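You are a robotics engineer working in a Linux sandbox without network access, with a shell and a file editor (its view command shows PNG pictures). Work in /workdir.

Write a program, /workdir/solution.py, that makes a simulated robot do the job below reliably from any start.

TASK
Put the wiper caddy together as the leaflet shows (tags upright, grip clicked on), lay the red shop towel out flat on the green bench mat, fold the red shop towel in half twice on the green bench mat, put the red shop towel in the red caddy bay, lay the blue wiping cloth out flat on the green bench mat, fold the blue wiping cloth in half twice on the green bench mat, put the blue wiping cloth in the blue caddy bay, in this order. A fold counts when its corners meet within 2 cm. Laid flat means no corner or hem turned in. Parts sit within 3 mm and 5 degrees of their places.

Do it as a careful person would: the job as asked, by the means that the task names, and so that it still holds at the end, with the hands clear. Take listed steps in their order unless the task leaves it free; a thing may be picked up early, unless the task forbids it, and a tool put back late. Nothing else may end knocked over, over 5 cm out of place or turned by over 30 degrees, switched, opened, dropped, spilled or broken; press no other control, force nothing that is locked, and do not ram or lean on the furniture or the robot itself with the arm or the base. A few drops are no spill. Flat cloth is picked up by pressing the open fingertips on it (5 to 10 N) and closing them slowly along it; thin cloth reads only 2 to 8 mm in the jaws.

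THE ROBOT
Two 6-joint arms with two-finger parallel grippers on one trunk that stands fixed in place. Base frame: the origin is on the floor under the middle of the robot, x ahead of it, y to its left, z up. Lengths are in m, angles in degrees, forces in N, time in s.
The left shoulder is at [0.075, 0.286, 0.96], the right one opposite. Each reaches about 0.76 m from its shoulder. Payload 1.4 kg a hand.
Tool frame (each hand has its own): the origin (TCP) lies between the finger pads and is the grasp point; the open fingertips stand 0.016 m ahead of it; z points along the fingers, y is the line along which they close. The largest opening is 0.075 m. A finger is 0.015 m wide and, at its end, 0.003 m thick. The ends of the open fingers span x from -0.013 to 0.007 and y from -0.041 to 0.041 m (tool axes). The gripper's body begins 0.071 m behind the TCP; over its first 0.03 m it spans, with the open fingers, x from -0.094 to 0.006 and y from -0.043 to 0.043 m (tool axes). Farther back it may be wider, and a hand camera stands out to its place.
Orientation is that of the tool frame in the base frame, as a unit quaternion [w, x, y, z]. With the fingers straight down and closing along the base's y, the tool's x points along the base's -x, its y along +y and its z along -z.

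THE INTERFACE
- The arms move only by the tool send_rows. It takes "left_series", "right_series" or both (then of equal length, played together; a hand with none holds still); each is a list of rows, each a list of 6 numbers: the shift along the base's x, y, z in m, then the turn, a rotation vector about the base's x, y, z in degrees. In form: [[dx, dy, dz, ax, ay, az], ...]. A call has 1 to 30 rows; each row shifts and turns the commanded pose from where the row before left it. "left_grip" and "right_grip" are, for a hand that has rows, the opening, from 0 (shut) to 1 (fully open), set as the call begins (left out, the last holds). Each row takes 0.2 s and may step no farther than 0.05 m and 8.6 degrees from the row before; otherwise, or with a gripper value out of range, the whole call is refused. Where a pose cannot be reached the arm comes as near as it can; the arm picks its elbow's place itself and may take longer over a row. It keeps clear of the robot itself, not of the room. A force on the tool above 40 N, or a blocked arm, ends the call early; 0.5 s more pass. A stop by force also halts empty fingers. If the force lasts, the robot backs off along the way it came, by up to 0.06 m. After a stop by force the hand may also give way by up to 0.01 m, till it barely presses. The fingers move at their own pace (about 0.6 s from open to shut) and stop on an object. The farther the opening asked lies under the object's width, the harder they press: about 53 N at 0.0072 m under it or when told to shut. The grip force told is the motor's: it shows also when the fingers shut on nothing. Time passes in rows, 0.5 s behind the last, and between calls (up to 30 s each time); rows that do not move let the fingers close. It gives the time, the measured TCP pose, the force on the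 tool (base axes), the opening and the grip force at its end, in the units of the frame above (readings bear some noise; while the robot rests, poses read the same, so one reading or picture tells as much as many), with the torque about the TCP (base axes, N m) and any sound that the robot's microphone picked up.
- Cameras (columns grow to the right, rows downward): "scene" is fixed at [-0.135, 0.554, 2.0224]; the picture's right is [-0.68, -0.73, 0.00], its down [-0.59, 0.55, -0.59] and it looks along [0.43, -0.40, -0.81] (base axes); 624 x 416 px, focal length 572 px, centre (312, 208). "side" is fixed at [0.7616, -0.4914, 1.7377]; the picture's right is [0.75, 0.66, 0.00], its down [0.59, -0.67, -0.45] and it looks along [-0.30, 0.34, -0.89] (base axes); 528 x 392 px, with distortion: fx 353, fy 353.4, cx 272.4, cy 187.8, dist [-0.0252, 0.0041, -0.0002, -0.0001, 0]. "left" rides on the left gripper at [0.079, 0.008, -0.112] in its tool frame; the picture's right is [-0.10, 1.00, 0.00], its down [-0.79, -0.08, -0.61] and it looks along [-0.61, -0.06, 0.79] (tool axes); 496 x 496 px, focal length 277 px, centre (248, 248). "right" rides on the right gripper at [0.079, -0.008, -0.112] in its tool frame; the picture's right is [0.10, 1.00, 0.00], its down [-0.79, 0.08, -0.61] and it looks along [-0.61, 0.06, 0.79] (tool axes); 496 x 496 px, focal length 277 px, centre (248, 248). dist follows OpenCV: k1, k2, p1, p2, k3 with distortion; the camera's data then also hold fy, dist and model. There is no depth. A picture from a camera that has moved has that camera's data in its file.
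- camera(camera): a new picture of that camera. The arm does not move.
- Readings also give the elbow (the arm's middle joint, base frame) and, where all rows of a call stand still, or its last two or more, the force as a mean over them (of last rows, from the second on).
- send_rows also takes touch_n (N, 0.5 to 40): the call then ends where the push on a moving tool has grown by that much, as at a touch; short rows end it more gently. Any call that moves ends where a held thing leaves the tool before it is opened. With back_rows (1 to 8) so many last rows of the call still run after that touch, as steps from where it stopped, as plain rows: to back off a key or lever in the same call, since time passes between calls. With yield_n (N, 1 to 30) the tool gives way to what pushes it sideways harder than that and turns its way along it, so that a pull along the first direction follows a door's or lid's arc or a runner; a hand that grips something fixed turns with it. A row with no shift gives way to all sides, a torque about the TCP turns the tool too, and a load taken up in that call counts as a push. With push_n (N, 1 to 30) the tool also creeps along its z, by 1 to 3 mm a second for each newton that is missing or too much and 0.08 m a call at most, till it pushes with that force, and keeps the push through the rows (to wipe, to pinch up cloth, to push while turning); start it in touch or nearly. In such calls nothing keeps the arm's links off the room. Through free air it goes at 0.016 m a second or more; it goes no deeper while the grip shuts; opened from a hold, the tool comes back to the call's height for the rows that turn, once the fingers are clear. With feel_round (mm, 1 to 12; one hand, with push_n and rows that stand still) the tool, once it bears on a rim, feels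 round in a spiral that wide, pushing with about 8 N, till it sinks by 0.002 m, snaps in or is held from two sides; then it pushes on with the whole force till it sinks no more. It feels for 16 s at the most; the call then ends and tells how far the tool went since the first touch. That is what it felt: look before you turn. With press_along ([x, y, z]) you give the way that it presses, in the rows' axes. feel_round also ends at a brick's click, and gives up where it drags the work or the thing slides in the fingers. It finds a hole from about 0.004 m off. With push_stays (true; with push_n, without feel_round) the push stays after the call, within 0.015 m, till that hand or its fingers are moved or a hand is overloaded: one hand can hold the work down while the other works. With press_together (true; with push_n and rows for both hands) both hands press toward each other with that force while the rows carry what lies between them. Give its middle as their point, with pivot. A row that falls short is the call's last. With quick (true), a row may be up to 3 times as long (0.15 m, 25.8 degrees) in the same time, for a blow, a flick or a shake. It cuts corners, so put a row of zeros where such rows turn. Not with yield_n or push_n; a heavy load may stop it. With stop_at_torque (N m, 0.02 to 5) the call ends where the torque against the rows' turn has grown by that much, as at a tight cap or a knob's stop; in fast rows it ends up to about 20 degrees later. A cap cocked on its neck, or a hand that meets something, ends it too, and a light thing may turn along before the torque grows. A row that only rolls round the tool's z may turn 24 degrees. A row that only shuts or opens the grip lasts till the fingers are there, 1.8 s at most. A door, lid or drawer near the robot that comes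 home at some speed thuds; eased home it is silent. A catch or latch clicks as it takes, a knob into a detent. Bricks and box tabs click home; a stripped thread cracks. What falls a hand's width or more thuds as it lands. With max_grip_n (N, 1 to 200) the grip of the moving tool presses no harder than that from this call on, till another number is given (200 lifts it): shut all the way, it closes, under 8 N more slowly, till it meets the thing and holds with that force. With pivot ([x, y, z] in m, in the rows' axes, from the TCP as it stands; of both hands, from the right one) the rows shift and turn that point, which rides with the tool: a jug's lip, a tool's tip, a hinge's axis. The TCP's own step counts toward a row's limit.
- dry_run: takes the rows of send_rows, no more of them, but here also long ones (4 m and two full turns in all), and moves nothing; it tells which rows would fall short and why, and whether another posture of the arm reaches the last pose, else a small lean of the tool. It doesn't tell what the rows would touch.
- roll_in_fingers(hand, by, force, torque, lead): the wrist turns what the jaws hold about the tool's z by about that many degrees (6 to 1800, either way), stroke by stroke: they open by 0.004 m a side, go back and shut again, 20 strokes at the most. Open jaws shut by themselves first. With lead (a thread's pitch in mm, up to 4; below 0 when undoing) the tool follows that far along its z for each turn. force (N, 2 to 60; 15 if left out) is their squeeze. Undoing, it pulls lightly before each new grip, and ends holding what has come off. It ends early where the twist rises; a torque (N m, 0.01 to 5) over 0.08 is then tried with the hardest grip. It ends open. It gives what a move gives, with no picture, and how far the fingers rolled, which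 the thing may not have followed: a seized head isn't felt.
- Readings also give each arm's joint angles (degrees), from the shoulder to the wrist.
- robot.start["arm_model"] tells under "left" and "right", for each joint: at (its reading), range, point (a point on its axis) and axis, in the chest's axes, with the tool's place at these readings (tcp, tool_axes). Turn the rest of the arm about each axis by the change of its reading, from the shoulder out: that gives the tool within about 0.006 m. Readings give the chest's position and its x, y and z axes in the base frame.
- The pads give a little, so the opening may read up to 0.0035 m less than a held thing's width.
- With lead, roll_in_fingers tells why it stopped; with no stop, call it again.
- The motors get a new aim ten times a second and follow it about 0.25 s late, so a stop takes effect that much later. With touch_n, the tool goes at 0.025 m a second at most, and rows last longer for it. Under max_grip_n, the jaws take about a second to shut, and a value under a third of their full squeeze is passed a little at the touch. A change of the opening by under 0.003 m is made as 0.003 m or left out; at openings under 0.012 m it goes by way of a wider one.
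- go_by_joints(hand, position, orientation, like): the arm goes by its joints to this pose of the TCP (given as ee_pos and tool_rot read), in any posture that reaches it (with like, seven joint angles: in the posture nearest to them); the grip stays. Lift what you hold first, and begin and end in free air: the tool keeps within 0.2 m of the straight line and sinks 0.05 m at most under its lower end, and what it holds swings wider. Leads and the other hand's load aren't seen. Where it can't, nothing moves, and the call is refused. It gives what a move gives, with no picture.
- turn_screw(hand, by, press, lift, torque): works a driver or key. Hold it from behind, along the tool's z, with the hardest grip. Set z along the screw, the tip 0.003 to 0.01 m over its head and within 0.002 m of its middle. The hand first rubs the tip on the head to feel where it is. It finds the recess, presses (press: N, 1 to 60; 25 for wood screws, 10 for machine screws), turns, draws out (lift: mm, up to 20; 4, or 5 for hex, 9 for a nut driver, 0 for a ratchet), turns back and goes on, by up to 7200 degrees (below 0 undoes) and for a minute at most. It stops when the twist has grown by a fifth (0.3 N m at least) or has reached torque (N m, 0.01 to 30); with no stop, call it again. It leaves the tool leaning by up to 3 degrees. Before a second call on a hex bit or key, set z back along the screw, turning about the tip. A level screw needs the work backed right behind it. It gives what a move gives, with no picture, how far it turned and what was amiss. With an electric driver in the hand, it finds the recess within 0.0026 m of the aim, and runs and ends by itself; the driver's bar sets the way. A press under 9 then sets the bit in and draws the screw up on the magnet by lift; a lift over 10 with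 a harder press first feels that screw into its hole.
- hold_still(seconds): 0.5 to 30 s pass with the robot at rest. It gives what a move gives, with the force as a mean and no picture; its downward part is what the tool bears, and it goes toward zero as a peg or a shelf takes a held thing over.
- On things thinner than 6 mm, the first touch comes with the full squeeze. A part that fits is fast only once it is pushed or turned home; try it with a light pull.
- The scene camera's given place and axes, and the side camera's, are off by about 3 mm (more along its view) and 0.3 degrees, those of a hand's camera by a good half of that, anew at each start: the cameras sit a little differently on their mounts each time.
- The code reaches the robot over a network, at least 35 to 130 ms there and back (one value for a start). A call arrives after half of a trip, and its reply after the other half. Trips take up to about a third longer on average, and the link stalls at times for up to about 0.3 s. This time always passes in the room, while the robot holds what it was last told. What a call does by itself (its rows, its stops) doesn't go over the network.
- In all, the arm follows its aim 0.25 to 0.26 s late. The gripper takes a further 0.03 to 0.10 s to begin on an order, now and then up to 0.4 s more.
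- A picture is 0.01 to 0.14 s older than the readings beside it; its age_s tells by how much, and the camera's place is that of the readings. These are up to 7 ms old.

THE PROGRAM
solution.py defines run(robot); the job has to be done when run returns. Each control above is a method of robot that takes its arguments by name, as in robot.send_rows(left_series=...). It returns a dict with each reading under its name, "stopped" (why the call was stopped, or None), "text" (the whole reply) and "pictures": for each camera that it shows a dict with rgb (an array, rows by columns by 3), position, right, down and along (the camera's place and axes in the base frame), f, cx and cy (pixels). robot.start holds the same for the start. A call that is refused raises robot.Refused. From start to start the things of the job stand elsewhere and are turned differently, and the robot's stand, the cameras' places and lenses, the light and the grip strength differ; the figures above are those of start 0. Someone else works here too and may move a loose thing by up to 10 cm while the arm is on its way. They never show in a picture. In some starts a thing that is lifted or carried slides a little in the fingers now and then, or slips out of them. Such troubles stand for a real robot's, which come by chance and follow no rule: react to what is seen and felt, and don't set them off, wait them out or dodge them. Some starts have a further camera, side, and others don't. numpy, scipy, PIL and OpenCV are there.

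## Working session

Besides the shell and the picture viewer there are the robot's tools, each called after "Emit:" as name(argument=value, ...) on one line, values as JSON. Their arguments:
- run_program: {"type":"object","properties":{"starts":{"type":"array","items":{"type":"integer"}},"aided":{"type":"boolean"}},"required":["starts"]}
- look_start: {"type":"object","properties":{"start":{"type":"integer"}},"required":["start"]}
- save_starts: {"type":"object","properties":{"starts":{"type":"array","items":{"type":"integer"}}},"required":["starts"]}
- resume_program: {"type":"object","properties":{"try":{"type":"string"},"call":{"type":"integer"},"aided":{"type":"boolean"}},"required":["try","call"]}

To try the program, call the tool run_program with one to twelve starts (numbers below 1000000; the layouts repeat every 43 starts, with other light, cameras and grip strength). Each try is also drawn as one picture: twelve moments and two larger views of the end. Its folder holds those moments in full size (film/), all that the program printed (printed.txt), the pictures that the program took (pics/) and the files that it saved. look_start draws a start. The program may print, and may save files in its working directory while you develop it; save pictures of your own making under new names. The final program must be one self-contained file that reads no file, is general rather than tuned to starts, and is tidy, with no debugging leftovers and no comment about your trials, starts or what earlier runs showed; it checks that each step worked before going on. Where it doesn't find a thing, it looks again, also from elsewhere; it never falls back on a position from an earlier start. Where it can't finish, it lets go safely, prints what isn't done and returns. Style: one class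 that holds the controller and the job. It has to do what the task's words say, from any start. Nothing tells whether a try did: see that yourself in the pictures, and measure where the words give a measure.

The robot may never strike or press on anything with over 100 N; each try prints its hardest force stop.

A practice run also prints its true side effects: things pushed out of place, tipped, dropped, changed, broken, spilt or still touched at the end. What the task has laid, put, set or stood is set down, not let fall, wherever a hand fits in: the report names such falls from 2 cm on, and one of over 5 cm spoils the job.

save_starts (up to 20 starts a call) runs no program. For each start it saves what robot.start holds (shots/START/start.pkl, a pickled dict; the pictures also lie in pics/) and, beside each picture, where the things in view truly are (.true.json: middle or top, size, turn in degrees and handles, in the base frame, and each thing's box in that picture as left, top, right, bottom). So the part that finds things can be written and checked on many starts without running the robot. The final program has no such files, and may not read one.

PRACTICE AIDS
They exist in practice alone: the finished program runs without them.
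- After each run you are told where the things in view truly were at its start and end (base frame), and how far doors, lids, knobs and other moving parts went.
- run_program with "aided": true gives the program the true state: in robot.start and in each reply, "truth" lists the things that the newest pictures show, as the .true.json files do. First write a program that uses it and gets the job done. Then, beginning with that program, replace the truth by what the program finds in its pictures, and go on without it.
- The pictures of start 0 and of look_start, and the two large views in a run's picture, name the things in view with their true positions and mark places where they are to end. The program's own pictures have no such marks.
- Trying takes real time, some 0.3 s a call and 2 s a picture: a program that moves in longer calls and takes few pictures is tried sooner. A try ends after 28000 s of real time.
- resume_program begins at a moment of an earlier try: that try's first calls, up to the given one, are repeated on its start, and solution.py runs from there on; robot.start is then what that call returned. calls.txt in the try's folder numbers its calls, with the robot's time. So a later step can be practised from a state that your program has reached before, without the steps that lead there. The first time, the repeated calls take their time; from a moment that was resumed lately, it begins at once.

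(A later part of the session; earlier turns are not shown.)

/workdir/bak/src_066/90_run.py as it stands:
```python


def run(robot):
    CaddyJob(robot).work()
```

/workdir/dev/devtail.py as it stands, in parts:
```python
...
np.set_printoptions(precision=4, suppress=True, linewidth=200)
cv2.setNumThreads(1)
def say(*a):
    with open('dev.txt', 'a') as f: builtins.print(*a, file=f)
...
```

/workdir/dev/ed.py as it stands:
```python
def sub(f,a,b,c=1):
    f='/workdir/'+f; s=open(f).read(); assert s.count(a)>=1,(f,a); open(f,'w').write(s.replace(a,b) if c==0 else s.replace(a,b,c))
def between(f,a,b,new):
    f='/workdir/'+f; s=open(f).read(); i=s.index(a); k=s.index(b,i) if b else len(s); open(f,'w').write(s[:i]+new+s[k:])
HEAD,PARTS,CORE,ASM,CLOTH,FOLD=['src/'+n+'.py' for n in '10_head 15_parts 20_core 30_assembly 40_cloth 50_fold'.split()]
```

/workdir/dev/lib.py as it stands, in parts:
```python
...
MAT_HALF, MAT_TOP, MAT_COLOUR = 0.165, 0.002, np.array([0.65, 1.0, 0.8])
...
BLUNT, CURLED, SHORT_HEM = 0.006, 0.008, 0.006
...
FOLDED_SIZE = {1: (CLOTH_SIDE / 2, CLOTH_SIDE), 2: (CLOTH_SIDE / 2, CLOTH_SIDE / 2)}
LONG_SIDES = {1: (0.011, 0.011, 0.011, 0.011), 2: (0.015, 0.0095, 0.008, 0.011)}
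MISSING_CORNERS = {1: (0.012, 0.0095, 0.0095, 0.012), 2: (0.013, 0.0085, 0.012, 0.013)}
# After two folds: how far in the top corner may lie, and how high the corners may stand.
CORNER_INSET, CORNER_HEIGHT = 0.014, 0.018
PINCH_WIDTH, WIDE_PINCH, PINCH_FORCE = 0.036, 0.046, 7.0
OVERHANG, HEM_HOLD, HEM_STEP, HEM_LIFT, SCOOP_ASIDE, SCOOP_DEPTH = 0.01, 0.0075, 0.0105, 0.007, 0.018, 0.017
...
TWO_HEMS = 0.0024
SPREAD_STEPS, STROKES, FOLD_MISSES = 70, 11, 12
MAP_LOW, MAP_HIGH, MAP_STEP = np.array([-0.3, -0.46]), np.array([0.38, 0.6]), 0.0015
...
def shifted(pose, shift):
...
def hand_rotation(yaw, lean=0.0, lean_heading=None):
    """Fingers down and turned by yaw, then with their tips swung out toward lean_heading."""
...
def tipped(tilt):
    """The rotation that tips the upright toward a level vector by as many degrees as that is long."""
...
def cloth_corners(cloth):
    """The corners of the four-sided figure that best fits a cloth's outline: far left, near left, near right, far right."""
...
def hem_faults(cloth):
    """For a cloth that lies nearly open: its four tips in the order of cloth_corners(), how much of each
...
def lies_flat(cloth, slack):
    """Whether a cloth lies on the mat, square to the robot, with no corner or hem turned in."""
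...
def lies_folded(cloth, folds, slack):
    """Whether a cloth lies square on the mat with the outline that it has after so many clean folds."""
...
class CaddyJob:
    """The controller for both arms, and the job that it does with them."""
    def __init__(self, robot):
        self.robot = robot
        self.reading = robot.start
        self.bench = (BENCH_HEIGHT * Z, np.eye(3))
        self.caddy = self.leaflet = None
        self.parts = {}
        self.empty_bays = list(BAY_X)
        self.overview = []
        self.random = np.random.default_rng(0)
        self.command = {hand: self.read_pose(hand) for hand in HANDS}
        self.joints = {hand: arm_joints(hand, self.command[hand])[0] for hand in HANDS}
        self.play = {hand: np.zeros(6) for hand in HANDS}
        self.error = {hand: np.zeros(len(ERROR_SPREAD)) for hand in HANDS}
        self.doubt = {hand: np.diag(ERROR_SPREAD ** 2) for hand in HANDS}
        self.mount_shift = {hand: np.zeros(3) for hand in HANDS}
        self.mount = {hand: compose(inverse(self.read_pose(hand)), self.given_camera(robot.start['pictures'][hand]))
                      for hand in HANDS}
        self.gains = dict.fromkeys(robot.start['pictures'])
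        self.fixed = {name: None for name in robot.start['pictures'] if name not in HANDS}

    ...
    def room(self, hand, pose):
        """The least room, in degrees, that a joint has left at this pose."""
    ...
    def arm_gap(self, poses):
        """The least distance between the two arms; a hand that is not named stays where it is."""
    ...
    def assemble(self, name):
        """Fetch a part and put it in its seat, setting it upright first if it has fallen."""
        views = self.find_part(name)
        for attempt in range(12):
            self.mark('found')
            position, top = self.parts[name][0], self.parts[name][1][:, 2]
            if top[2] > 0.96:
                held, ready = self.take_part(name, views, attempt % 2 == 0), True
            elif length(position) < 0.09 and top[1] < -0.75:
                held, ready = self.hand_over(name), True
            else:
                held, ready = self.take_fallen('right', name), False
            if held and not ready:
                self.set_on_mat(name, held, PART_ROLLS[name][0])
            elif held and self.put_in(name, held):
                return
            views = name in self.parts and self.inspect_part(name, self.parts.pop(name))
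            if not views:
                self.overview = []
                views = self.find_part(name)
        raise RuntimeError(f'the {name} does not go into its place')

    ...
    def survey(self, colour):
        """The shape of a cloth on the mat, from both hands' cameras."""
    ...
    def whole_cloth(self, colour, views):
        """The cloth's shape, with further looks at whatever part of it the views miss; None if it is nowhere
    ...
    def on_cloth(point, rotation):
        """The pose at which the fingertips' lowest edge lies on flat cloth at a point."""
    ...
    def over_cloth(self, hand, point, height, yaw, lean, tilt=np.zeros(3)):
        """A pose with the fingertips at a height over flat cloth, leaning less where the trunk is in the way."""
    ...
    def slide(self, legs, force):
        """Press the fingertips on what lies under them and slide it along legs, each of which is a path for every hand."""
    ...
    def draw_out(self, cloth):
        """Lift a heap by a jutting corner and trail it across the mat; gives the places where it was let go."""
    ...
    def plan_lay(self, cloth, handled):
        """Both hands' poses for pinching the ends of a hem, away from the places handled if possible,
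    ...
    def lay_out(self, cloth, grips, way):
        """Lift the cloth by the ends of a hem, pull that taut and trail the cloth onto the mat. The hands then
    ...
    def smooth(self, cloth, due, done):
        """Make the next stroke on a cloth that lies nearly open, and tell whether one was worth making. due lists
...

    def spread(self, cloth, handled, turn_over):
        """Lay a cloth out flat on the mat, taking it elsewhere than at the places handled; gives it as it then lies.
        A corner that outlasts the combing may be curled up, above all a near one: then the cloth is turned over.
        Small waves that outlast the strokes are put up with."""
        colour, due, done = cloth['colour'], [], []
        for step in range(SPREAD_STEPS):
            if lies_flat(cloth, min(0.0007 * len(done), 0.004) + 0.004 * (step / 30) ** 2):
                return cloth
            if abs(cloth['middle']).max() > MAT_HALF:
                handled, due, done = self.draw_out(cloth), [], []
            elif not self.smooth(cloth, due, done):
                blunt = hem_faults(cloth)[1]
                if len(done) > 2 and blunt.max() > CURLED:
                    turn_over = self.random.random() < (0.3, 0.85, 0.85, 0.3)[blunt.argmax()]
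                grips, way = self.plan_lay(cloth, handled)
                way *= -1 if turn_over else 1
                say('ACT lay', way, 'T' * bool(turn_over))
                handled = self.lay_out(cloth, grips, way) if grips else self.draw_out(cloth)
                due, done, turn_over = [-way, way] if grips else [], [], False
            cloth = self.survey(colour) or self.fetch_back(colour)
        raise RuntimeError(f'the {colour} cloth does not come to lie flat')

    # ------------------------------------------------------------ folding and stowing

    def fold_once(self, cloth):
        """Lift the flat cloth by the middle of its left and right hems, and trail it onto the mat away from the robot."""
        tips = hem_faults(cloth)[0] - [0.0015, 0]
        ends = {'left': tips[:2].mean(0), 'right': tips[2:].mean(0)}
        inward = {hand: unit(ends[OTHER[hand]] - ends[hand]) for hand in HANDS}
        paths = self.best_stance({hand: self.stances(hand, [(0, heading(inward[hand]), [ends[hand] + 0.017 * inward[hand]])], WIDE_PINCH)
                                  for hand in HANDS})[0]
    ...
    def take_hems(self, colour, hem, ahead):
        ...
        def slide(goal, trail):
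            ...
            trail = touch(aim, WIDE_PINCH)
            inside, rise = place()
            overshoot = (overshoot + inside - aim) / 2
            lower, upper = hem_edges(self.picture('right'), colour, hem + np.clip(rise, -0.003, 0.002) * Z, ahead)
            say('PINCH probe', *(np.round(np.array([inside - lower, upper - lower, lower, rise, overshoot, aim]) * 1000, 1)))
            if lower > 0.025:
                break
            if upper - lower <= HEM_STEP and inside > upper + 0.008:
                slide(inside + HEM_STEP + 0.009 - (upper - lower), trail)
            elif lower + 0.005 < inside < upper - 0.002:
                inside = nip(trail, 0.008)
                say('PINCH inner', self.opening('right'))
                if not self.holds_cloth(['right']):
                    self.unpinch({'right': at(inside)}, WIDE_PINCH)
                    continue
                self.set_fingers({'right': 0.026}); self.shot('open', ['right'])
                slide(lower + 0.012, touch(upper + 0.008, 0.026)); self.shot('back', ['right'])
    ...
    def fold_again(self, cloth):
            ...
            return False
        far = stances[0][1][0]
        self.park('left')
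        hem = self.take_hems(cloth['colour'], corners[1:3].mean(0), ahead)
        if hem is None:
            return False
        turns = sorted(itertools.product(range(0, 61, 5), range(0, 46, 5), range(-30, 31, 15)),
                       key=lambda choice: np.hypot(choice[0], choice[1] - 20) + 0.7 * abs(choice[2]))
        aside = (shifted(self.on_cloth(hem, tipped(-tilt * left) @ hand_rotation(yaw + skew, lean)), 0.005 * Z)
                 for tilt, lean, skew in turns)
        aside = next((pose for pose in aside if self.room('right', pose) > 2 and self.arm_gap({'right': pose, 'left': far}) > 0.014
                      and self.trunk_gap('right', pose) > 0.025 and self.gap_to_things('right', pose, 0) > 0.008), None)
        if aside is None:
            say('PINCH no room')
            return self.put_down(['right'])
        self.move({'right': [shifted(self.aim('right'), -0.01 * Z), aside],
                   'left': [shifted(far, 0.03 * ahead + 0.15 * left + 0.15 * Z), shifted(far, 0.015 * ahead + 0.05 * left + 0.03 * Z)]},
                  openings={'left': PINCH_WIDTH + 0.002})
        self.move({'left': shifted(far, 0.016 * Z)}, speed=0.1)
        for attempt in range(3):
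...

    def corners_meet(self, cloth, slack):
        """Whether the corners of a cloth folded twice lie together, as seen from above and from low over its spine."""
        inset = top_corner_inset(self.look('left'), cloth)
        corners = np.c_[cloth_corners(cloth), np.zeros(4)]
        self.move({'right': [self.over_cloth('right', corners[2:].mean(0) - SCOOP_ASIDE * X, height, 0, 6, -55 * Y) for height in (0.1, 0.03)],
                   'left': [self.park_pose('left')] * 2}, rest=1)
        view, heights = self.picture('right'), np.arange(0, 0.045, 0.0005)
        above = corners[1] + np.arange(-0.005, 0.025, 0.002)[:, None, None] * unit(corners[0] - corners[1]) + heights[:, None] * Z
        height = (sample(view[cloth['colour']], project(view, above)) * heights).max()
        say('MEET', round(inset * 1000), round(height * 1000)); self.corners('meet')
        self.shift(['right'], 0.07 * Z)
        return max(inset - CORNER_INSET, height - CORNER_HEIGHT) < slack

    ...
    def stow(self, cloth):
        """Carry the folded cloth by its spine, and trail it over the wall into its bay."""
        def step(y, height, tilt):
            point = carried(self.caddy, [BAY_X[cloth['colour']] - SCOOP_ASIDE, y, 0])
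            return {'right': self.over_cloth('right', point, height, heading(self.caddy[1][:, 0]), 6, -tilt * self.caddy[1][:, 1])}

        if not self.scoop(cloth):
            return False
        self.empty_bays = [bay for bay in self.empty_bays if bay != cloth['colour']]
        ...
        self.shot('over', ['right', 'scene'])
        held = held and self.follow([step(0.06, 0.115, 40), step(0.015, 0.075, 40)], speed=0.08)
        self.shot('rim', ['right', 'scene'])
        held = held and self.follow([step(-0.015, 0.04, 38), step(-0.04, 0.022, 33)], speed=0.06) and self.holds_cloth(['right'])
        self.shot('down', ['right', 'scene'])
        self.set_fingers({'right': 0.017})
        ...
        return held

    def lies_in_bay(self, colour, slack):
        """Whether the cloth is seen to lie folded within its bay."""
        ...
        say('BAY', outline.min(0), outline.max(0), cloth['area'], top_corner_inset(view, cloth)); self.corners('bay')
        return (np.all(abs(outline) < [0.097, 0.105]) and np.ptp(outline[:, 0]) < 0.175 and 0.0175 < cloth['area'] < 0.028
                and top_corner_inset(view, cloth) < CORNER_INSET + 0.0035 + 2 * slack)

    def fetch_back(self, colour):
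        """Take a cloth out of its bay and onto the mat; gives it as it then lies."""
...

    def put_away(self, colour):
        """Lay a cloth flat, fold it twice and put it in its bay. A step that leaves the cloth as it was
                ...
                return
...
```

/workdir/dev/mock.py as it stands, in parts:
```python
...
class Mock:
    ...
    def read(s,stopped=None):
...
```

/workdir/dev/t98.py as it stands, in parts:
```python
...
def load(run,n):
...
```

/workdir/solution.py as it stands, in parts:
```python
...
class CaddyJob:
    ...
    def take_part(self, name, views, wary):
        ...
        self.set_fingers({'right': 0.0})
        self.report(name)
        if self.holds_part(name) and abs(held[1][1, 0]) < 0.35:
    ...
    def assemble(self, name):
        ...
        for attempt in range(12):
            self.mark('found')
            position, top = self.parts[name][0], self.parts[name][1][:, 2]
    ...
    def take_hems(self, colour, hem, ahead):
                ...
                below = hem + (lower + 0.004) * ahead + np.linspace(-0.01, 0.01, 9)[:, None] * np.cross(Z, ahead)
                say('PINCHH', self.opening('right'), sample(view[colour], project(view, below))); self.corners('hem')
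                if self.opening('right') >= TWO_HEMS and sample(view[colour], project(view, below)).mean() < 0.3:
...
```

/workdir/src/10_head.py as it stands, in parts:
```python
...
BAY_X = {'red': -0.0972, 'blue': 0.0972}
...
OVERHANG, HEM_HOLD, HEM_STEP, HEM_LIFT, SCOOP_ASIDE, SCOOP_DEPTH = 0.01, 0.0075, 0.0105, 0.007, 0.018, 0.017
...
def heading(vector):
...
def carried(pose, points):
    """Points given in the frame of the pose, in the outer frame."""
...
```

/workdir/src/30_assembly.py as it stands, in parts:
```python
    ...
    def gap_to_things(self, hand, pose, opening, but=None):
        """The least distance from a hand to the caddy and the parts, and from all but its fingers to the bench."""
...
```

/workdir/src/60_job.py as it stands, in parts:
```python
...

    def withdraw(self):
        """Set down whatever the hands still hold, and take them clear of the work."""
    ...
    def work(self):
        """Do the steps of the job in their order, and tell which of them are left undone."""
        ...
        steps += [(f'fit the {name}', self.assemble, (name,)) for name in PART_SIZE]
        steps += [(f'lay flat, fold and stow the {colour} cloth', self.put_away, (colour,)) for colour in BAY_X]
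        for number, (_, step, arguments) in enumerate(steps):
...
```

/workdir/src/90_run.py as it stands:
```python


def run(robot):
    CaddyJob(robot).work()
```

```bash
cd /workdir/dev; grep -c swerve ../src/30_assembly.py; diff -rq ../src ../bak/src_066; cat > t99.py <<'E'
from t98 import *
for run,n in (('066_start398',610),('066_start400',291)):
    j=load(run,n)
    for col in BAY_X:
        o=[]
        for dx,y,h,tilt in ((0,-0.04,0.022,33),(-0.006,-0.05,0.022,33),(-0.006,-0.05,0.022,30),(-0.006,-0.05,0.022,27),(-0.006,-0.05,0.022,24),(-0.006,-0.05,0.025,30),(-0.006,-0.05,0.027,33),(-0.006,-0.062,0.044,27)):
            p=j.over_cloth('right',carried(j.caddy,[BAY_X[col]-SCOOP_ASIDE+dx,y,0]),h,heading(j.caddy[1][:,0]),6,-tilt*j.caddy[1][:,1]); o.append(round(j.gap_to_things('right',p,0.017)*1000))
        print(run,col,o)
E
python3 t99.py; sed -n 1,75p ../src/10_head.py
```

```text
2
Files ../src/30_assembly.py and ../bak/src_066/30_assembly.py differ
066_start398 red [4, 0, 1, 4, 6, 4, 3, 12]
066_start398 blue [10, 3, 5, 7, 9, 7, 7, 14]
066_start400 red [5, 0, 1, 4, 7, 4, 3, 12]
066_start400 blue [6, 1, 3, 5, 7, 5, 4, 13]
"""Assemble the wiper caddy, then spread, fold and stow the two cloths.

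Places are in metres in the bench frame: its origin is on the bench top under
the middle of the green mat, x runs away from the robot, y to its left, z up.
A pose is a pair (position, rotation matrix).
"""
import itertools
import re
from functools import partial

import cv2
import numpy as np
from scipy.ndimage import gaussian_filter1d, maximum_filter1d
from scipy.optimize import least_squares, minimize
from scipy.spatial.transform import Rotation

HANDS = ('left', 'right')
SIDE = {'left': 1, 'right': -1}
OTHER = {'left': 'right', 'right': 'left'}
X, Y, Z = np.eye(3)

# The robot.
FINGERS_DOWN = np.diag([-1.0, 1.0, -1.0])
ARM_FOOT = np.array([0.06, 0.3, 0.96])
SHOULDER_OFFSET, UPPER_ARM, WRIST_LINK = 0.02, 0.264, 0.074
FOREARM = np.array([0.245, 0.0, 0.06])
WRIST_TO_TCP = np.array([0.044, 0.0, 0.1663])
TOOL_IN_WRIST = np.array([[0.0, 0.0, 1.0], [0.0, 1.0, 0.0], [-1.0, 0.0, 0.0]])
JOINT_RANGE = np.radians([[-148, 173], [-88, 118], [30, 175], [-88, 88], [2, 178], [-118, 118]])
JOINT_STIFFNESS = np.array([80.0, 80.0, 80.0, 10.0, 10.0, 10.0])
TRUNK_FRONT, TRUNK_TOP, NEAREST_REACH = 0.16, 0.9, 0.17
STEADY_ELBOW = np.radians(47)
FULL_OPENING = 0.075
FINGERTIP = 0.016
# Balls (x, y, z in the tool frame, radius) that cover the fingers, the gripper and its camera.
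HAND_BALLS = np.array([[-0.003, 0, 0.0, 0.018], [-0.02, 0, -0.03, 0.03], [-0.02, 0.025, -0.065, 0.03],
                       [-0.02, -0.025, -0.065, 0.03], [-0.072, 0.025, -0.065, 0.03], [-0.072, -0.025, -0.065, 0.03],
                       [-0.048, 0, -0.11, 0.036], [-0.048, 0, -0.16, 0.036], [0.03, 0, -0.118, 0.014],
                       [0.077, 0, -0.118, 0.018]])
FINGER_OUTLINE = np.array([[0.004, 0, 0.018], [0.004, 0.003, 0.018], [0.003, 0.029, -0.056], [0.003, 0.029, -0.07],
                           [0.003, 0, -0.07], [-0.05, 0, -0.028], [-0.095, 0, -0.045]])
BODY_OUTLINE = np.array([[0.003, 0, -0.052], [0.003, 0.05, -0.052], [0.0, 0.05, -0.11], [0.0, 0, -0.11]])
# Spread of the terms that make up an arm's pose error, as error_terms() orders them.
ERROR_SPREAD = np.r_[[0.03] * 6, [0.015] * 3, [0.012] * 2, [0.0025] * 3, 0.0023, [0.0005] * 5,
                     [0.012] * 3, [0.003] * 12, [0.0005] * 3]
POSE_NOISE = np.r_[[0.0007] * 3, [0.0015] * 3]

# The bench, the mat, the caddy and the leaflet.
BENCH_HEIGHT = 0.74
MAT_HALF, MAT_TOP, MAT_COLOUR = 0.165, 0.002, np.array([0.65, 1.0, 0.8])
PATCH_HALF, PATCH_TOP = np.array([0.06, 0.065]), 0.005
BAY_X = {'red': -0.0972, 'blue': 0.0972}
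CADDY_HALF, CADDY_TOP = np.array([0.193, 0.1]), 0.05
CADDY_WALLS = [((0, 0.0985, 0), (0.386, 0.003, 0.05)), ((0, -0.0985, 0), (0.386, 0.003, 0.05)),
               ((0.1915, 0, 0), (0.003, 0.2, 0.05)), ((-0.1915, 0, 0), (0.003, 0.2, 0.05))]
LEAFLET_SIZE, LEAFLET_LEAN = (0.02, 0.42, 0.306), 30

# The caddy's parts: their sizes, how high their feet are in their stands, and how much of them a stand hides.
PART_SIZE = {'divider': (0.192, 0.005, 0.084), 'grip': (0.09, 0.024, 0.026),
             'red tag': (0.06, 0.004, 0.07), 'blue tag': (0.06, 0.004, 0.07)}
PART_FOOT = {'divider': 0.006, 'grip': 0.0, 'red tag': 0.006, 'blue tag': 0.006}
STAND_DEPTH = 0.02
# Where their feet belong in the caddy's frame (place and yaw), and how high above that they begin to go in.
PART_SEAT = {'divider': ((0, 0, 0.004), 90), 'grip': ((0, 0, 0.074), 90),
             'red tag': ((-0.0997, 0.1028, 0.004), 0), 'blue tag': ((0.0997, 0.1028, 0.004), 0)}
PART_MOUTH = {'divider': 0.046, 'grip': 0.014, 'red tag': 0.032, 'blue tag': 0.032}
# How far they may be rolled over when they have fallen, the likeliest first.
PART_ROLLS = {'divider': (90, 70, 50, 25), 'grip': (78, 180), 'red tag': (90, 65, 45, 20), 'blue tag': (90, 65, 45, 20)}
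PART_MATCH = 0.36
CARRY_HEIGHT = 0.19
# What the right hand looks at to find them, and its yaw for each.
OVERVIEW = (((0.0, -0.12, 0), 20), ((0.2, -0.08, 0), 20), ((0.25, -0.35, 0), -5), ((0.15, -0.48, 0), -45), ((-0.04, -0.5, 0), -75))

# The cloths, and the part of the bench that is mapped to find them.
CLOTH_SIDE, CLOTH_TOP = 0.27, 0.004
```

```bash
cd /workdir/dev; cat > /tmp/e.py <<'E'
from ed import *
sub(HEAD,'import re\n','import re\nimport time\n')
sub(HEAD,'2: (0.015, 0.0095, 0.008, 0.011)}','2: (0.015, 0.0095, 0.008, 0.003)}')
sub(HEAD,'CORNER_INSET, CORNER_HEIGHT = 0.014, 0.018','CORNER_INSET, CORNER_HEIGHT = 0.014, 0.0187')
sub(HEAD,'SPREAD_STEPS, STROKES, FOLD_MISSES = 70, 11, 12','''# How long the robot keeps trying: steps to lay a cloth flat, strokes after each lay, folds gone wrong, seconds on the clock.
SPREAD_STEPS, STROKES, FOLD_MISSES, PATIENCE = 80, 11, 18, 11000''')
sub(ASM,'for attempt in range(12):','for attempt in range(16):')
sub(FOLD,'slide(inside + HEM_STEP + 0.009 - (upper - lower), trail)','slide(inside + HEM_STEP + 0.009 - max(upper - lower, 0.004), trail)')
sub(FOLD,'''        aside = (shifted(self.on_cloth(hem, tipped(-tilt * left) @ hand_rotation(yaw + skew, lean)), 0.005 * Z)
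                 for tilt, lean, skew in turns)
        aside = next((pose for pose in aside if self.room('right', pose) > 2 and self.arm_gap({'right': pose, 'left': far}) > 0.014
''','''        aside = ((shifted(self.on_cloth(hem, tipped(-tilt * left) @ hand_rotation(yaw + skew, lean)), 0.005 * Z), gap)
                 for gap in (0.014, 0.01) for tilt, lean, skew in turns)
        aside = next((pose for pose, gap in aside if self.room('right', pose) > 2 and self.arm_gap({'right': pose, 'left': far}) > gap
''')
sub(FOLD,"[BAY_X[cloth['colour']] - SCOOP_ASIDE, y, 0]","[BAY_X[cloth['colour']] - SCOOP_ASIDE - 0.005, y, 0]")
sub(FOLD,'step(0.015, 0.075, 40)','step(0.01, 0.075, 40)')
sub(FOLD,'[step(-0.015, 0.04, 38), step(-0.04, 0.022, 33)]','[step(-0.023, 0.04, 36), step(-0.05, 0.022, 28)]')
sub(FOLD,"np.all(abs(outline) < [0.097, 0.105])","np.all(abs(outline) < [0.097, 0.103 + min(slack, 0.003)])")
between(FOLD,'    def spread(self, cloth, handled, turn_over):','    # ------------------------------------------------------------ folding and stowing','''    def spread(self, cloth, handled, turn_over):
        """Lay a cloth out flat on the mat, taking it elsewhere than at the places handled; gives it as it then lies.
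        A corner that outlasts the combing may be curled up, above all a near one: then the cloth is turned over,
        which doubles the held hem until the next lay. Small waves that outlast the strokes are put up with."""
        colour, due, done, last_way = cloth['colour'], [], [], 0
        for step in range(SPREAD_STEPS):
            if lies_flat(cloth, min(0.0007 * len(done), 0.004) + 0.004 * (step / 30) ** 2):
                return cloth
            if self.time_used() > 1:
                break
            if abs(cloth['middle']).max() > MAT_HALF:
                handled, due, done = self.draw_out(cloth), [], []
            elif not self.smooth(cloth, due, done):
                blunt = hem_faults(cloth)[1]
                if len(done) > 2 and blunt.max() > CURLED:
                    turn_over = self.random.random() < (0.3, 0.85, 0.85, 0.3)[blunt.argmax()]
                grips, way = self.plan_lay(cloth, handled)
                way *= -1 if turn_over else 1
                say('ACT lay', way, 'T' * bool(turn_over))
                earlier = handled if way == last_way and not done else []
                handled = earlier + self.lay_out(cloth, grips, way) if grips else self.draw_out(cloth)
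                due = [-way, way] if grips and not turn_over else []
                done, turn_over, last_way = [], False, way
            cloth = self.survey(colour) or self.fetch_back(colour)
        raise RuntimeError(f'the {colour} cloth does not come to lie flat')

''')
sub(FOLD,'''    def corners_meet(self, cloth, slack):
        """Whether the corners of a cloth folded twice lie together, as seen from above and from low over its spine."""''','''    def corner_fault(self, cloth):
        """By how much the top corner of a cloth folded twice lies too far in, as seen from above,
        or stands too high, as seen from low over its spine."""''')
sub(FOLD,"return max(inset - CORNER_INSET, height - CORNER_HEIGHT) < slack","return max(inset - CORNER_INSET, height - CORNER_HEIGHT)")
between(FOLD,'    def put_away(self, colour):',None,'''    def put_away(self, colour, time_share):
        """Lay a cloth flat, fold it twice and put it in its bay. A step that leaves the cloth as it was is tried once
        more; where one comes out wrong, the cloth is laid flat again, other side up if a corner curls. The margin
        that the checks keep is given up as the misses mount, or as the job's time nears this share."""
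        cloth, spine, curled, folds, again, misses = self.whole_cloth(colour, []), [], False, 0, True, 0
        while misses < FOLD_MISSES:
            slack = 0.012 * max((misses / FOLD_MISSES) ** 3, min(self.time_used() / time_share, 0.92) ** 10)
            if folds == 0:
                self.pics = False
                cloth = self.spread(cloth or self.fetch_back(colour), spine, curled)
                curled = hem_faults(cloth)[1][1:3].max() > BLUNT / 2 or misses % 3 == 2
                self.pics = True
            say('ACT', ('fold1', 'fold2', 'stow')[folds])
            done = (self.fold_once, self.fold_again, self.stow)[folds](cloth)
            if done and folds == 2 and self.lies_in_bay(colour, slack):
                return
            cloth = self.survey(colour)
            good = done and folds < 2 and cloth and lies_folded(cloth, folds + 1, slack)
            if done and folds == 1 and cloth and lies_folded(cloth, 2, slack + 0.006):
                fault = self.corner_fault(cloth)
                good, curled = good and fault < slack, fault > 0 or misses % 3 == 2
            if good:
                folds, again = folds + 1, True
            elif again and folds and cloth and lies_folded(cloth, folds, slack + 0.001):
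                again = False
            else:
                spine = 2 * list(cloth_corners(cloth)[::3]) if cloth else []
                folds, misses = 0, misses + 1
        raise RuntimeError(f'the {colour} cloth does not come to lie folded in its bay')
''')
sub(CORE,"        self.reading = robot.start\n","        self.reading = robot.start\n        self.began = time.time()\n")
J='src/60_job.py'
sub(J,'''    def withdraw(self):''','''    def time_used(self):
        return (time.time() - self.began) / PATIENCE

    def withdraw(self):''')
sub(J,'''self.put_away, (colour,)) for colour in BAY_X]''','''self.put_away, (colour, time_share))
                  for colour, time_share in (('red', 0.8), ('blue', 1.0))]''')
sub('src/90_run.py',"    CaddyJob(robot).work()","    cv2.setNumThreads(1)\n    CaddyJob(robot).work()")
E
PYTHONPATH=.:$PYTHONPATH python3 /tmp/e.py; cd ..; grep -n "say(\|self\.plan(\|self\.shot\|self\.corners(\|self\.report\|self\.mark\|self\.truly\|self\.pics\|'support'" src/*.py | grep -v "^src/[0-9a-z_]*\.py:[0-9]*: *\(say(\|self\.plan(\|self\.shot(\|self\.report(\|self\.mark(\|self\.pics\)" | cut -c1-200; python3 -c "import pyflakes" ; env | grep -i "thread"
```

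```text
src/20_core.py:282:                if not fits or fits[0]['strays'] > 0.2 * fits[0]['support']:
src/20_core.py:285:            fit = fits[-1] if fits[-1]['support'] > 1.15 * fits[0]['support'] + 25 else fits[0]
src/20_core.py:297:        return {**view, 'tool': nudged(view['tool'], fit['twist']), 'camera': fit['camera'], 'caddy moved': fit['caddy moved'], 'support': fit['support']}
src/20_core.py:333:        return {'twist': x[:6], 'camera': places(x)[0], 'caddy': places(x)[1], 'support': on_mat.sum(), 'strays': (~on_mat).sum(),
src/50_fold.py:305:                self.set_fingers({'right': 0.026}); self.shot('open', ['right'])
src/50_fold.py:306:                slide(lower + 0.012, touch(upper + 0.008, 0.026)); self.shot('back', ['right'])
src/50_fold.py:309:                self.set_fingers({'right': 0.0}); self.shot('shut', ['right'])Traceback (most recent call last):
  File "<string>", line 1, in <module>
    import pyflakes
ModuleNotFoundError: No module named 'pyflakes'
```

```bash
cd /workdir; grep -h -B1 -A1 "STOP" runs/066_start*/dev.txt | grep "STOP" | sed 's/.*STOP//' | sed 's/[0-9.]\+/N/g' | cut -c1-110 | sort | uniq -c | sort -rn | head; grep -n "UnboundLocal\|^            elif attempt\|pass$" src/*.py | head
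```

```text
     13  None
      4  stopped in row N (right hand): the held thing left the tool; the commanded pose is now the measured one
      4  stopped in row N (left hand): the held thing left the tool; the commanded pose is now the measured one
      3  stopped in row N (left hand): the force on the tool passed its limit at N N (the readings are from after the 
      2  stopped in row N (right hand): the force on the tool passed its limit at N N (the readings are from after the
```

```bash
cd /workdir; cat > dev/strip.py <<'E'
"""strip.py : src/*.py -> solution.py without the development hooks"""
import ast,glob,re,collections
s=''.join(open(f).read() for f in sorted(glob.glob('/workdir/src/*.py'))).replace(", 'support': fit['support']}","}")
def dev(n):
    if isinstance(n,ast.Expr) and isinstance(n.value,ast.Call):
        return ast.unparse(n.value.func) in('say','self.plan','self.shot','self.corners','self.report','self.mark')
    return isinstance(n,ast.Assign) and ast.unparse(n.targets[0])=='self.pics'
L=s.split('\n')
for n in sorted((n for n in ast.walk(ast.parse(s)) if dev(n)),key=lambda n:(n.lineno,n.col_offset),reverse=True):
    a,b=L[n.lineno-1][:n.col_offset],L[n.end_lineno-1][n.end_col_offset:]
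    line=a.rstrip('; ')+b if a.strip() else a+b.lstrip('; ')
    L[n.lineno-1:n.end_lineno]=[line] if line.strip() else []
s='\n'.join(L); T=ast.parse(s); open('/workdir/solution.py','w').write(s)
import builtins
top={n.id for b in T.body if isinstance(b,ast.Assign) for t in b.targets for n in ast.walk(t) if isinstance(n,ast.Name)}|{b.name for b in T.body if isinstance(b,(ast.FunctionDef,ast.ClassDef))}|{(a.asname or a.name) for b in T.body if isinstance(b,(ast.Import,ast.ImportFrom)) for a in b.names}
loads=collections.Counter(n.id for n in ast.walk(T) if isinstance(n,ast.Name) and isinstance(n.ctx,ast.Load))
print('unused globals',[n for n in top if not loads[n]])
C=next(b for b in T.body if isinstance(b,ast.ClassDef)); at=[n for n in ast.walk(T) if isinstance(n,ast.Attribute)]
own={f.name for f in C.body if isinstance(f,ast.FunctionDef)}|{n.attr for n in at if isinstance(n.ctx,ast.Store)}
print('unused attrs',own-{n.attr for n in at if isinstance(n.ctx,ast.Load)},'unknown attrs',{n.attr for n in at if ast.unparse(n.value)=='self'}-own)
for f in [b for b in T.body+C.body if isinstance(b,ast.FunctionDef)]:
    st={n.id for n in ast.walk(f) if isinstance(n,ast.Name) and isinstance(n.ctx,ast.Store)}|{n.arg for n in ast.walk(f) if isinstance(n,ast.arg)}|{n.name for n in ast.walk(f) if isinstance(n,ast.FunctionDef) and n is not f}
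    ld={n.id for n in ast.walk(f) if isinstance(n,ast.Name) and isinstance(n.ctx,ast.Load)}
    u,k=st-ld-{'_','self'},ld-st-top-set(dir(builtins))
    if u or k: print(f.name,'unused',u,'unknown',k)
print(len(L),'lines; longest',max(map(len,L)),'; over 135:',sum(len(l)>135 for l in L))
E
python3 dev/strip.py; grep -n "print(\|;.*self\.\|open(" solution.py | grep -v '"""\|^[0-9]*: *[a-zA-Z ,]*;' | cut -c1-170; grep -n "^ *#" solution.py | grep -v -- "-----" | cut -c1-170
```

```text
unused globals ['least_squares', 'minimize']
unused attrs {'__init__', 'tips_pose'} unknown attrs set()
fold_again unused {'attempt'} unknown set()
work unused set() unknown {'trouble'}
2189 lines; longest 150 ; over 135: 13
2179:                print(f'Stopped: {trouble}. Not done:', '; '.join(words for words, _, _ in steps[number:]))
2182:            print('The caddy is put together and both cloths lie folded in their bays.')
23:# The robot.
36:# Balls (x, y, z in the tool frame, radius) that cover the fingers, the gripper and its camera.
44:# Spread of the terms that make up an arm's pose error, as error_terms() orders them.
49:# The bench, the mat, the caddy and the leaflet.
59:# The caddy's parts: their sizes, how high their feet are in their stands, and how much of them a stand hides.
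64:# Where their feet belong in the caddy's frame (place and yaw), and how high above that they begin to go in.
68:# How far they may be rolled over when they have fallen, the likeliest first.
72:# What the right hand looks at to find them, and its yaw for each.
75:# The cloths, and the part of the bench that is mapped to find them.
78:# After one fold and after two: the size, and by how much its sides may be too long and its corners missing.
82:# After two folds: how far in the top corner may lie, and how high the corners may stand.
86:# What the jaws read at least with a ridge of two hems in them.
88:# How long the robot keeps trying: steps to lay a cloth flat, strokes after each lay, folds gone wrong, seconds on the clock.
```

```bash
cd /workdir; ls; ls src dev bak | head -120; cat dev/strip.py; wc -l solution.py src/*
```

```text
__pycache__
bak
build.sh
dev
exp
pics
runs
shots
solution.py
src
start0
tools
v
bak:
src_044
src_045
src_046b
src_047
src_050
src_055
src_056
src_060
src_064
src_066

dev:
__pycache__
acts.py
base0.py
cal004.pkl
cal004b.pkl
corner.pkl
crop.py
cz.py
devtail.py
dv.py
ed.py
f1.py
f2.py
f3.py
f4.py
f5.py
flat0.pkl
flat1.pkl
go.sh
guard.py
hands.py
im.py
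kin.py
last.sh
lib.py
logbot.py
m.py
mock.py
p1.py
parts.py
pin.py
pin2.py
pin3.py
rect.py
res.sh
roll.py
scoop.pkl
see.sh
see2.sh
sel.py
seq.sh
sim0.py
strip.py
t1.py
t10.py
t100.py
t11.py
t12.py
t13.py
t14.py
t15.py
t16.py
t17.py
t18.py
t19.py
t2.py
t20.py
t21.py
t22.py
t23.py
t24.py
t25.py
t3.py
t30.py
t31.py
t32.py
t33.py
t34.py
t35.py
t36.py
t37.py
t38.py
t39.py
t4.py
t40.py
t41.py
t42.py
t43.py
t44.py
t45.py
t46.py
t47.py
t48.py
t5.py
t50.py
t51.py
t52.py
t53.py
t54.py
t6.py
t60.py
t61.py
t62.py
t63.py
t64.npy
t64.py
t65.py
t66.py
t67.py
t68.py
t69.py
t7.py
t70.py
t71.py
t72.py
t73.py
t74.py
"""strip.py : src/*.py -> solution.py without the development hooks"""
import ast,glob,re,collections
s=''.join(open(f).read() for f in sorted(glob.glob('/workdir/src/*.py'))).replace(", 'support': fit['support']}","}")
def dev(n):
    if isinstance(n,ast.Expr) and isinstance(n.value,ast.Call):
        return ast.unparse(n.value.func) in('say','self.plan','self.shot','self.corners','self.report','self.mark')
    return isinstance(n,ast.Assign) and ast.unparse(n.targets[0])=='self.pics'
L=s.split('\n')
for n in sorted((n for n in ast.walk(ast.parse(s)) if dev(n)),key=lambda n:(n.lineno,n.col_offset),reverse=True):
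    a,b=L[n.lineno-1][:n.col_offset],L[n.end_lineno-1][n.end_col_offset:]
    line=a.rstrip('; ')+b if a.strip() else a+b.lstrip('; ')
    L[n.lineno-1:n.end_lineno]=[line] if line.strip() else []
s='\n'.join(L); T=ast.parse(s); open('/workdir/solution.py','w').write(s)
import builtins
top={n.id for b in T.body if isinstance(b,ast.Assign) for t in b.targets for n in ast.walk(t) if isinstance(n,ast.Name)}|{b.name for b in T.body if isinstance(b,(ast.FunctionDef,ast.ClassDef))}|{(a.asname or a.name) for b in T.body if isinstance(b,(ast.Import,ast.ImportFrom)) for a in b.names}
loads=collections.Counter(n.id for n in ast.walk(T) if isinstance(n,ast.Name) and isinstance(n.ctx,ast.Load))
print('unused globals',[n for n in top if not loads[n]])
C=next(b for b in T.body if isinstance(b,ast.ClassDef)); at=[n for n in ast.walk(T) if isinstance(n,ast.Attribute)]
own={f.name for f in C.body if isinstance(f,ast.FunctionDef)}|{n.attr for n in at if isinstance(n.ctx,ast.Store)}
print('unused attrs',own-{n.attr for n in at if isinstance(n.ctx,ast.Load)},'unknown attrs',{n.attr for n in at if ast.unparse(n.value)=='self'}-own)
for f in [b for b in T.body+C.body if isinstance(b,ast.FunctionDef)]:
    st={n.id for n in ast.walk(f) if isinstance(n,ast.Name) and isinstance(n.ctx,ast.Store)}|{n.arg for n in ast.walk(f) if isinstance(n,ast.arg)}|{n.name for n in ast.walk(f) if isinstance(n,ast.FunctionDef) and n is not f}
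    ld={n.id for n in ast.walk(f) if isinstance(n,ast.Name) and isinstance(n.ctx,ast.Load)}
    u,k=st-ld-{'_','self'},ld-st-top-set(dir(builtins))
    if u or k: print(f.name,'unused',u,'unknown',k)
print(len(L),'lines; longest',max(map(len,L)),'; over 135:',sum(len(l)>135 for l in L))
  2188 solution.py
   578 src/10_head.py
   141 src/15_parts.py
   431 src/20_core.py
   410 src/30_assembly.py
   165 src/40_cloth.py
   489 src/50_fold.py
    30 src/60_job.py
     5 src/90_run.py
  4437 total
```

```bash
cd /workdir; cp -r src bak/src_067; grep -n "least_squares\|minimize" src/*.py; grep -n "tips_pose" src/*.py; grep -n -A8 "def tips_pose" src/20_core.py; grep -n "for attempt in range(3)" src/*.py; grep -n "PATIENCE" src/*.py; cat dev/mock.py; cat src/60_job.py src/90_run.py; cat dev/ed.py
```

```text
src/10_head.py:15:from scipy.optimize import least_squares, minimize
src/20_core.py:119:    def tips_pose(self, hand, point, rotation):
119:    def tips_pose(self, hand, point, rotation):
120-        """A pose with the fingertips at a point, as near the rotation as the arm can reach."""
121-        return self.within_reach(hand, (point - FINGERTIP * rotation[:, 2], rotation), 4.0, FINGERTIP)
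122-
123-    # ------------------------------------------------------------ moving
124-
125-    def send(self, paths, openings=None, **options):
126-        """Run the hands through poses given as the motors read them; tells whether they got through."""
127-        count = len(next(iter(paths.values())))
src/40_cloth.py:136:        for attempt in range(3):
src/50_fold.py:346:        for attempt in range(3):
src/50_fold.py:452:        for attempt in range(3):
src/10_head.py:89:SPREAD_STEPS, STROKES, FOLD_MISSES, PATIENCE = 80, 11, 18, 11000
src/60_job.py:5:        return (time.time() - self.began) / PATIENCE
"""kinematic mock: python3 dev/mock.py [start]"""
import sys,os,pickle,shutil,numpy as np,cv2,time
sys.path.insert(0,'/workdir'); import solution as S
from scipy.spatial.transform import Rotation as Ro
class Refused(Exception): pass
class Mock:
    Refused=Refused
    def __init__(s):
        s.st=pickle.load(open('/workdir/shots/0/start.pkl','rb')); s.t=0; s.P={}; s.op={h:0.075 for h in S.HANDS}
        for h in S.HANDS:
            w,x,y,z=s.st[h+'_tool_rot']; s.P[h]=(np.array(s.st[h+'_ee_pos']),Ro.from_quat([x,y,z,w]).as_matrix())
        s.mount={h:S.compose(S.inverse(s.P[h]),S.CaddyJob.given_camera(s.st['pictures'][h])) for h in S.HANDS}
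        s.rng=np.random.default_rng(0); s.k=0; s.draw(); s.start=dict(s.read(),pictures={c:s.pic(c) for c in s.st['pictures']})
    def draw(s):
        s.map=np.full((1600,1200,3),170,np.uint8)
        def poly(p,c): cv2.fillPoly(s.map,[((np.array(p)+[0.425,0.8])*1000).astype(np.int32)],c)
        sq=np.array([[1,1],[-1,1],[-1,-1],[1,-1]])
        poly(sq*0.165,(50,120,90)); poly(sq*S.PATCH_HALF+[0.04-0.097,-0.305],(190,50,50)); poly(sq*S.PATCH_HALF+[0.04+0.097,-0.305],(60,100,200))
        c=(170,60,60) if int(sys.argv[1] if len(sys.argv)>1 else 0)%2==0 else (60,100,190)
        if s.k==0: poly(sq*0.07+s.rng.normal(0,0.02,(4,2))+[-0.06,0.33],c)
        else: poly(sq*0.13@S.turn(S.Z,s.rng.normal(0,20)/s.k**2)[:2,:2]+s.rng.normal(0,0.03,(4,2))/s.k**3,c)
    def pic(s,c):
        p=dict(s.st['pictures'][c]); cam=S.compose(s.P[c],s.mount[c]) if c in S.HANDS else S.CaddyJob.given_camera(p)
        p['position']=cam[0]; p['right'],p['down'],p['along']=cam[1].T; H,W=p['rgb'].shape[:2]
        v={'camera':cam,'focus':np.array([p['f']]*2),'centre':np.array([p['cx'],p['cy']])-0.5,'lens':np.array(p.get('dist',[0,0])[:2],float)}
        g=S.on_plane(v,np.dstack(np.meshgrid(np.arange(W),np.arange(H))),0.743)
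        p['rgb']=cv2.GaussianBlur(cv2.remap(s.map,((g[...,:2]+[0,0.8])*1000).astype(np.float32),None,1,borderValue=(150,150,150)),(0,0),0.7); return p
    def truth(s):
        return [dict(name=n,centre=[0.4,0,0.75],top=[0.425,0,0.742],own_corners=[[0.4,0,0.75]]*4,lies_open=0.5,yaw=0,tilt=0) for n in ('green bench mat','red shop towel','blue wiping cloth','divider','red tag','blue tag','carry grip')]
    def read(s,stopped=None):
        r={'time':s.t,'stopped':stopped,'text':'time','pictures':{},'truth':s.truth()}
        for h in S.HANDS:
            x,y,z,w=Ro.from_matrix(s.P[h][1]).as_quat(); r.update({h+'_ee_pos':s.P[h][0].tolist(),h+'_tool_rot':[w,x,y,z],h+'_opening':max(0.0015,s.op[h]),h+'_grip_force':50,h+'_ft_force':[0,0,0],h+'_moment':[0,0,0]})
        return r
    def camera(s,camera): return {'pictures':{camera:s.pic(camera)},'truth':s.truth()}
    def hold_still(s,seconds): s.t+=seconds; return s.read()
    def send_rows(s,**k):
        laid=False
        for h in S.HANDS:
            rows=k.get(h+'_series',[]); assert len(rows)<=30
            if h+'_grip' in k:
                assert rows; laid|=s.op[h]==0 and k[h+'_grip']>0 and s.P[h][0][2]<0.78; s.op[h]=k[h+'_grip']*0.075
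            for r in rows:
                f=3 if k.get('quick') else 1
                assert S.length(r[:3])<=0.05*f and S.length(r[3:])<=8.6*f
                s.P[h]=S.nudged(s.P[h],np.r_[r[:3],np.radians(r[3:])])
            if rows: n=len(rows)
        if laid: s.k+=1; s.draw()
        s.t+=0.6+0.2*n; return s.read()
d='/tmp/mock/x_start%s'%(sys.argv[1] if len(sys.argv)>1 else 0); shutil.rmtree(d,True); os.makedirs(d); os.chdir(d)
t=time.time(); m=Mock(); S.run(m); print('ok sim %.0f real %.0f'%(m.t,time.time()-t))

    # ------------------------------------------------------------ the job

    def time_used(self):
        return (time.time() - self.began) / PATIENCE

    def withdraw(self):
        """Set down whatever the hands still hold, and take them clear of the work."""
        for hand in HANDS:
            if self.reading[hand + '_grip_force'] > 3 and self.opening(hand) > 0.001:
                self.fly({hand: self.reach_down(hand, [0, 0.08 * SIDE[hand], 0.1])}, CARRY_HEIGHT)
                self.shift([hand], -0.08 * Z, speed=0.05)
                self.let_go([hand], self.opening(hand) + 0.02)
        self.fly({hand: self.park_pose(hand) for hand in HANDS})

    def work(self):
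        """Do the steps of the job in their order, and tell which of them are left undone."""
        steps = [('find the mat and the caddy', self.calibrate, ())]
        steps += [(f'fit the {name}', self.assemble, (name,)) for name in PART_SIZE]
        steps += [(f'lay flat, fold and stow the {colour} cloth', self.put_away, (colour, time_share))
                  for colour, time_share in (('red', 0.8), ('blue', 1.0))]
        for number, (_, step, arguments) in enumerate(steps):
            try:
                step(*arguments)
            except Exception as trouble:
                print(f'Stopped: {trouble}. Not done:', '; '.join(words for words, _, _ in steps[number:]))
                break
        else:
            print('The caddy is put together and both cloths lie folded in their bays.')
        self.withdraw()


def run(robot):
    cv2.setNumThreads(1)
    CaddyJob(robot).work()
def sub(f,a,b,c=1):
    f='/workdir/'+f; s=open(f).read(); assert s.count(a)>=1,(f,a); open(f,'w').write(s.replace(a,b) if c==0 else s.replace(a,b,c))
def between(f,a,b,new):
    f='/workdir/'+f; s=open(f).read(); i=s.index(a); k=s.index(b,i) if b else len(s); open(f,'w').write(s[:i]+new+s[k:])
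HEAD,PARTS,CORE,ASM,CLOTH,FOLD=['src/'+n+'.py' for n in '10_head 15_parts 20_core 30_assembly 40_cloth 50_fold'.split()]
```

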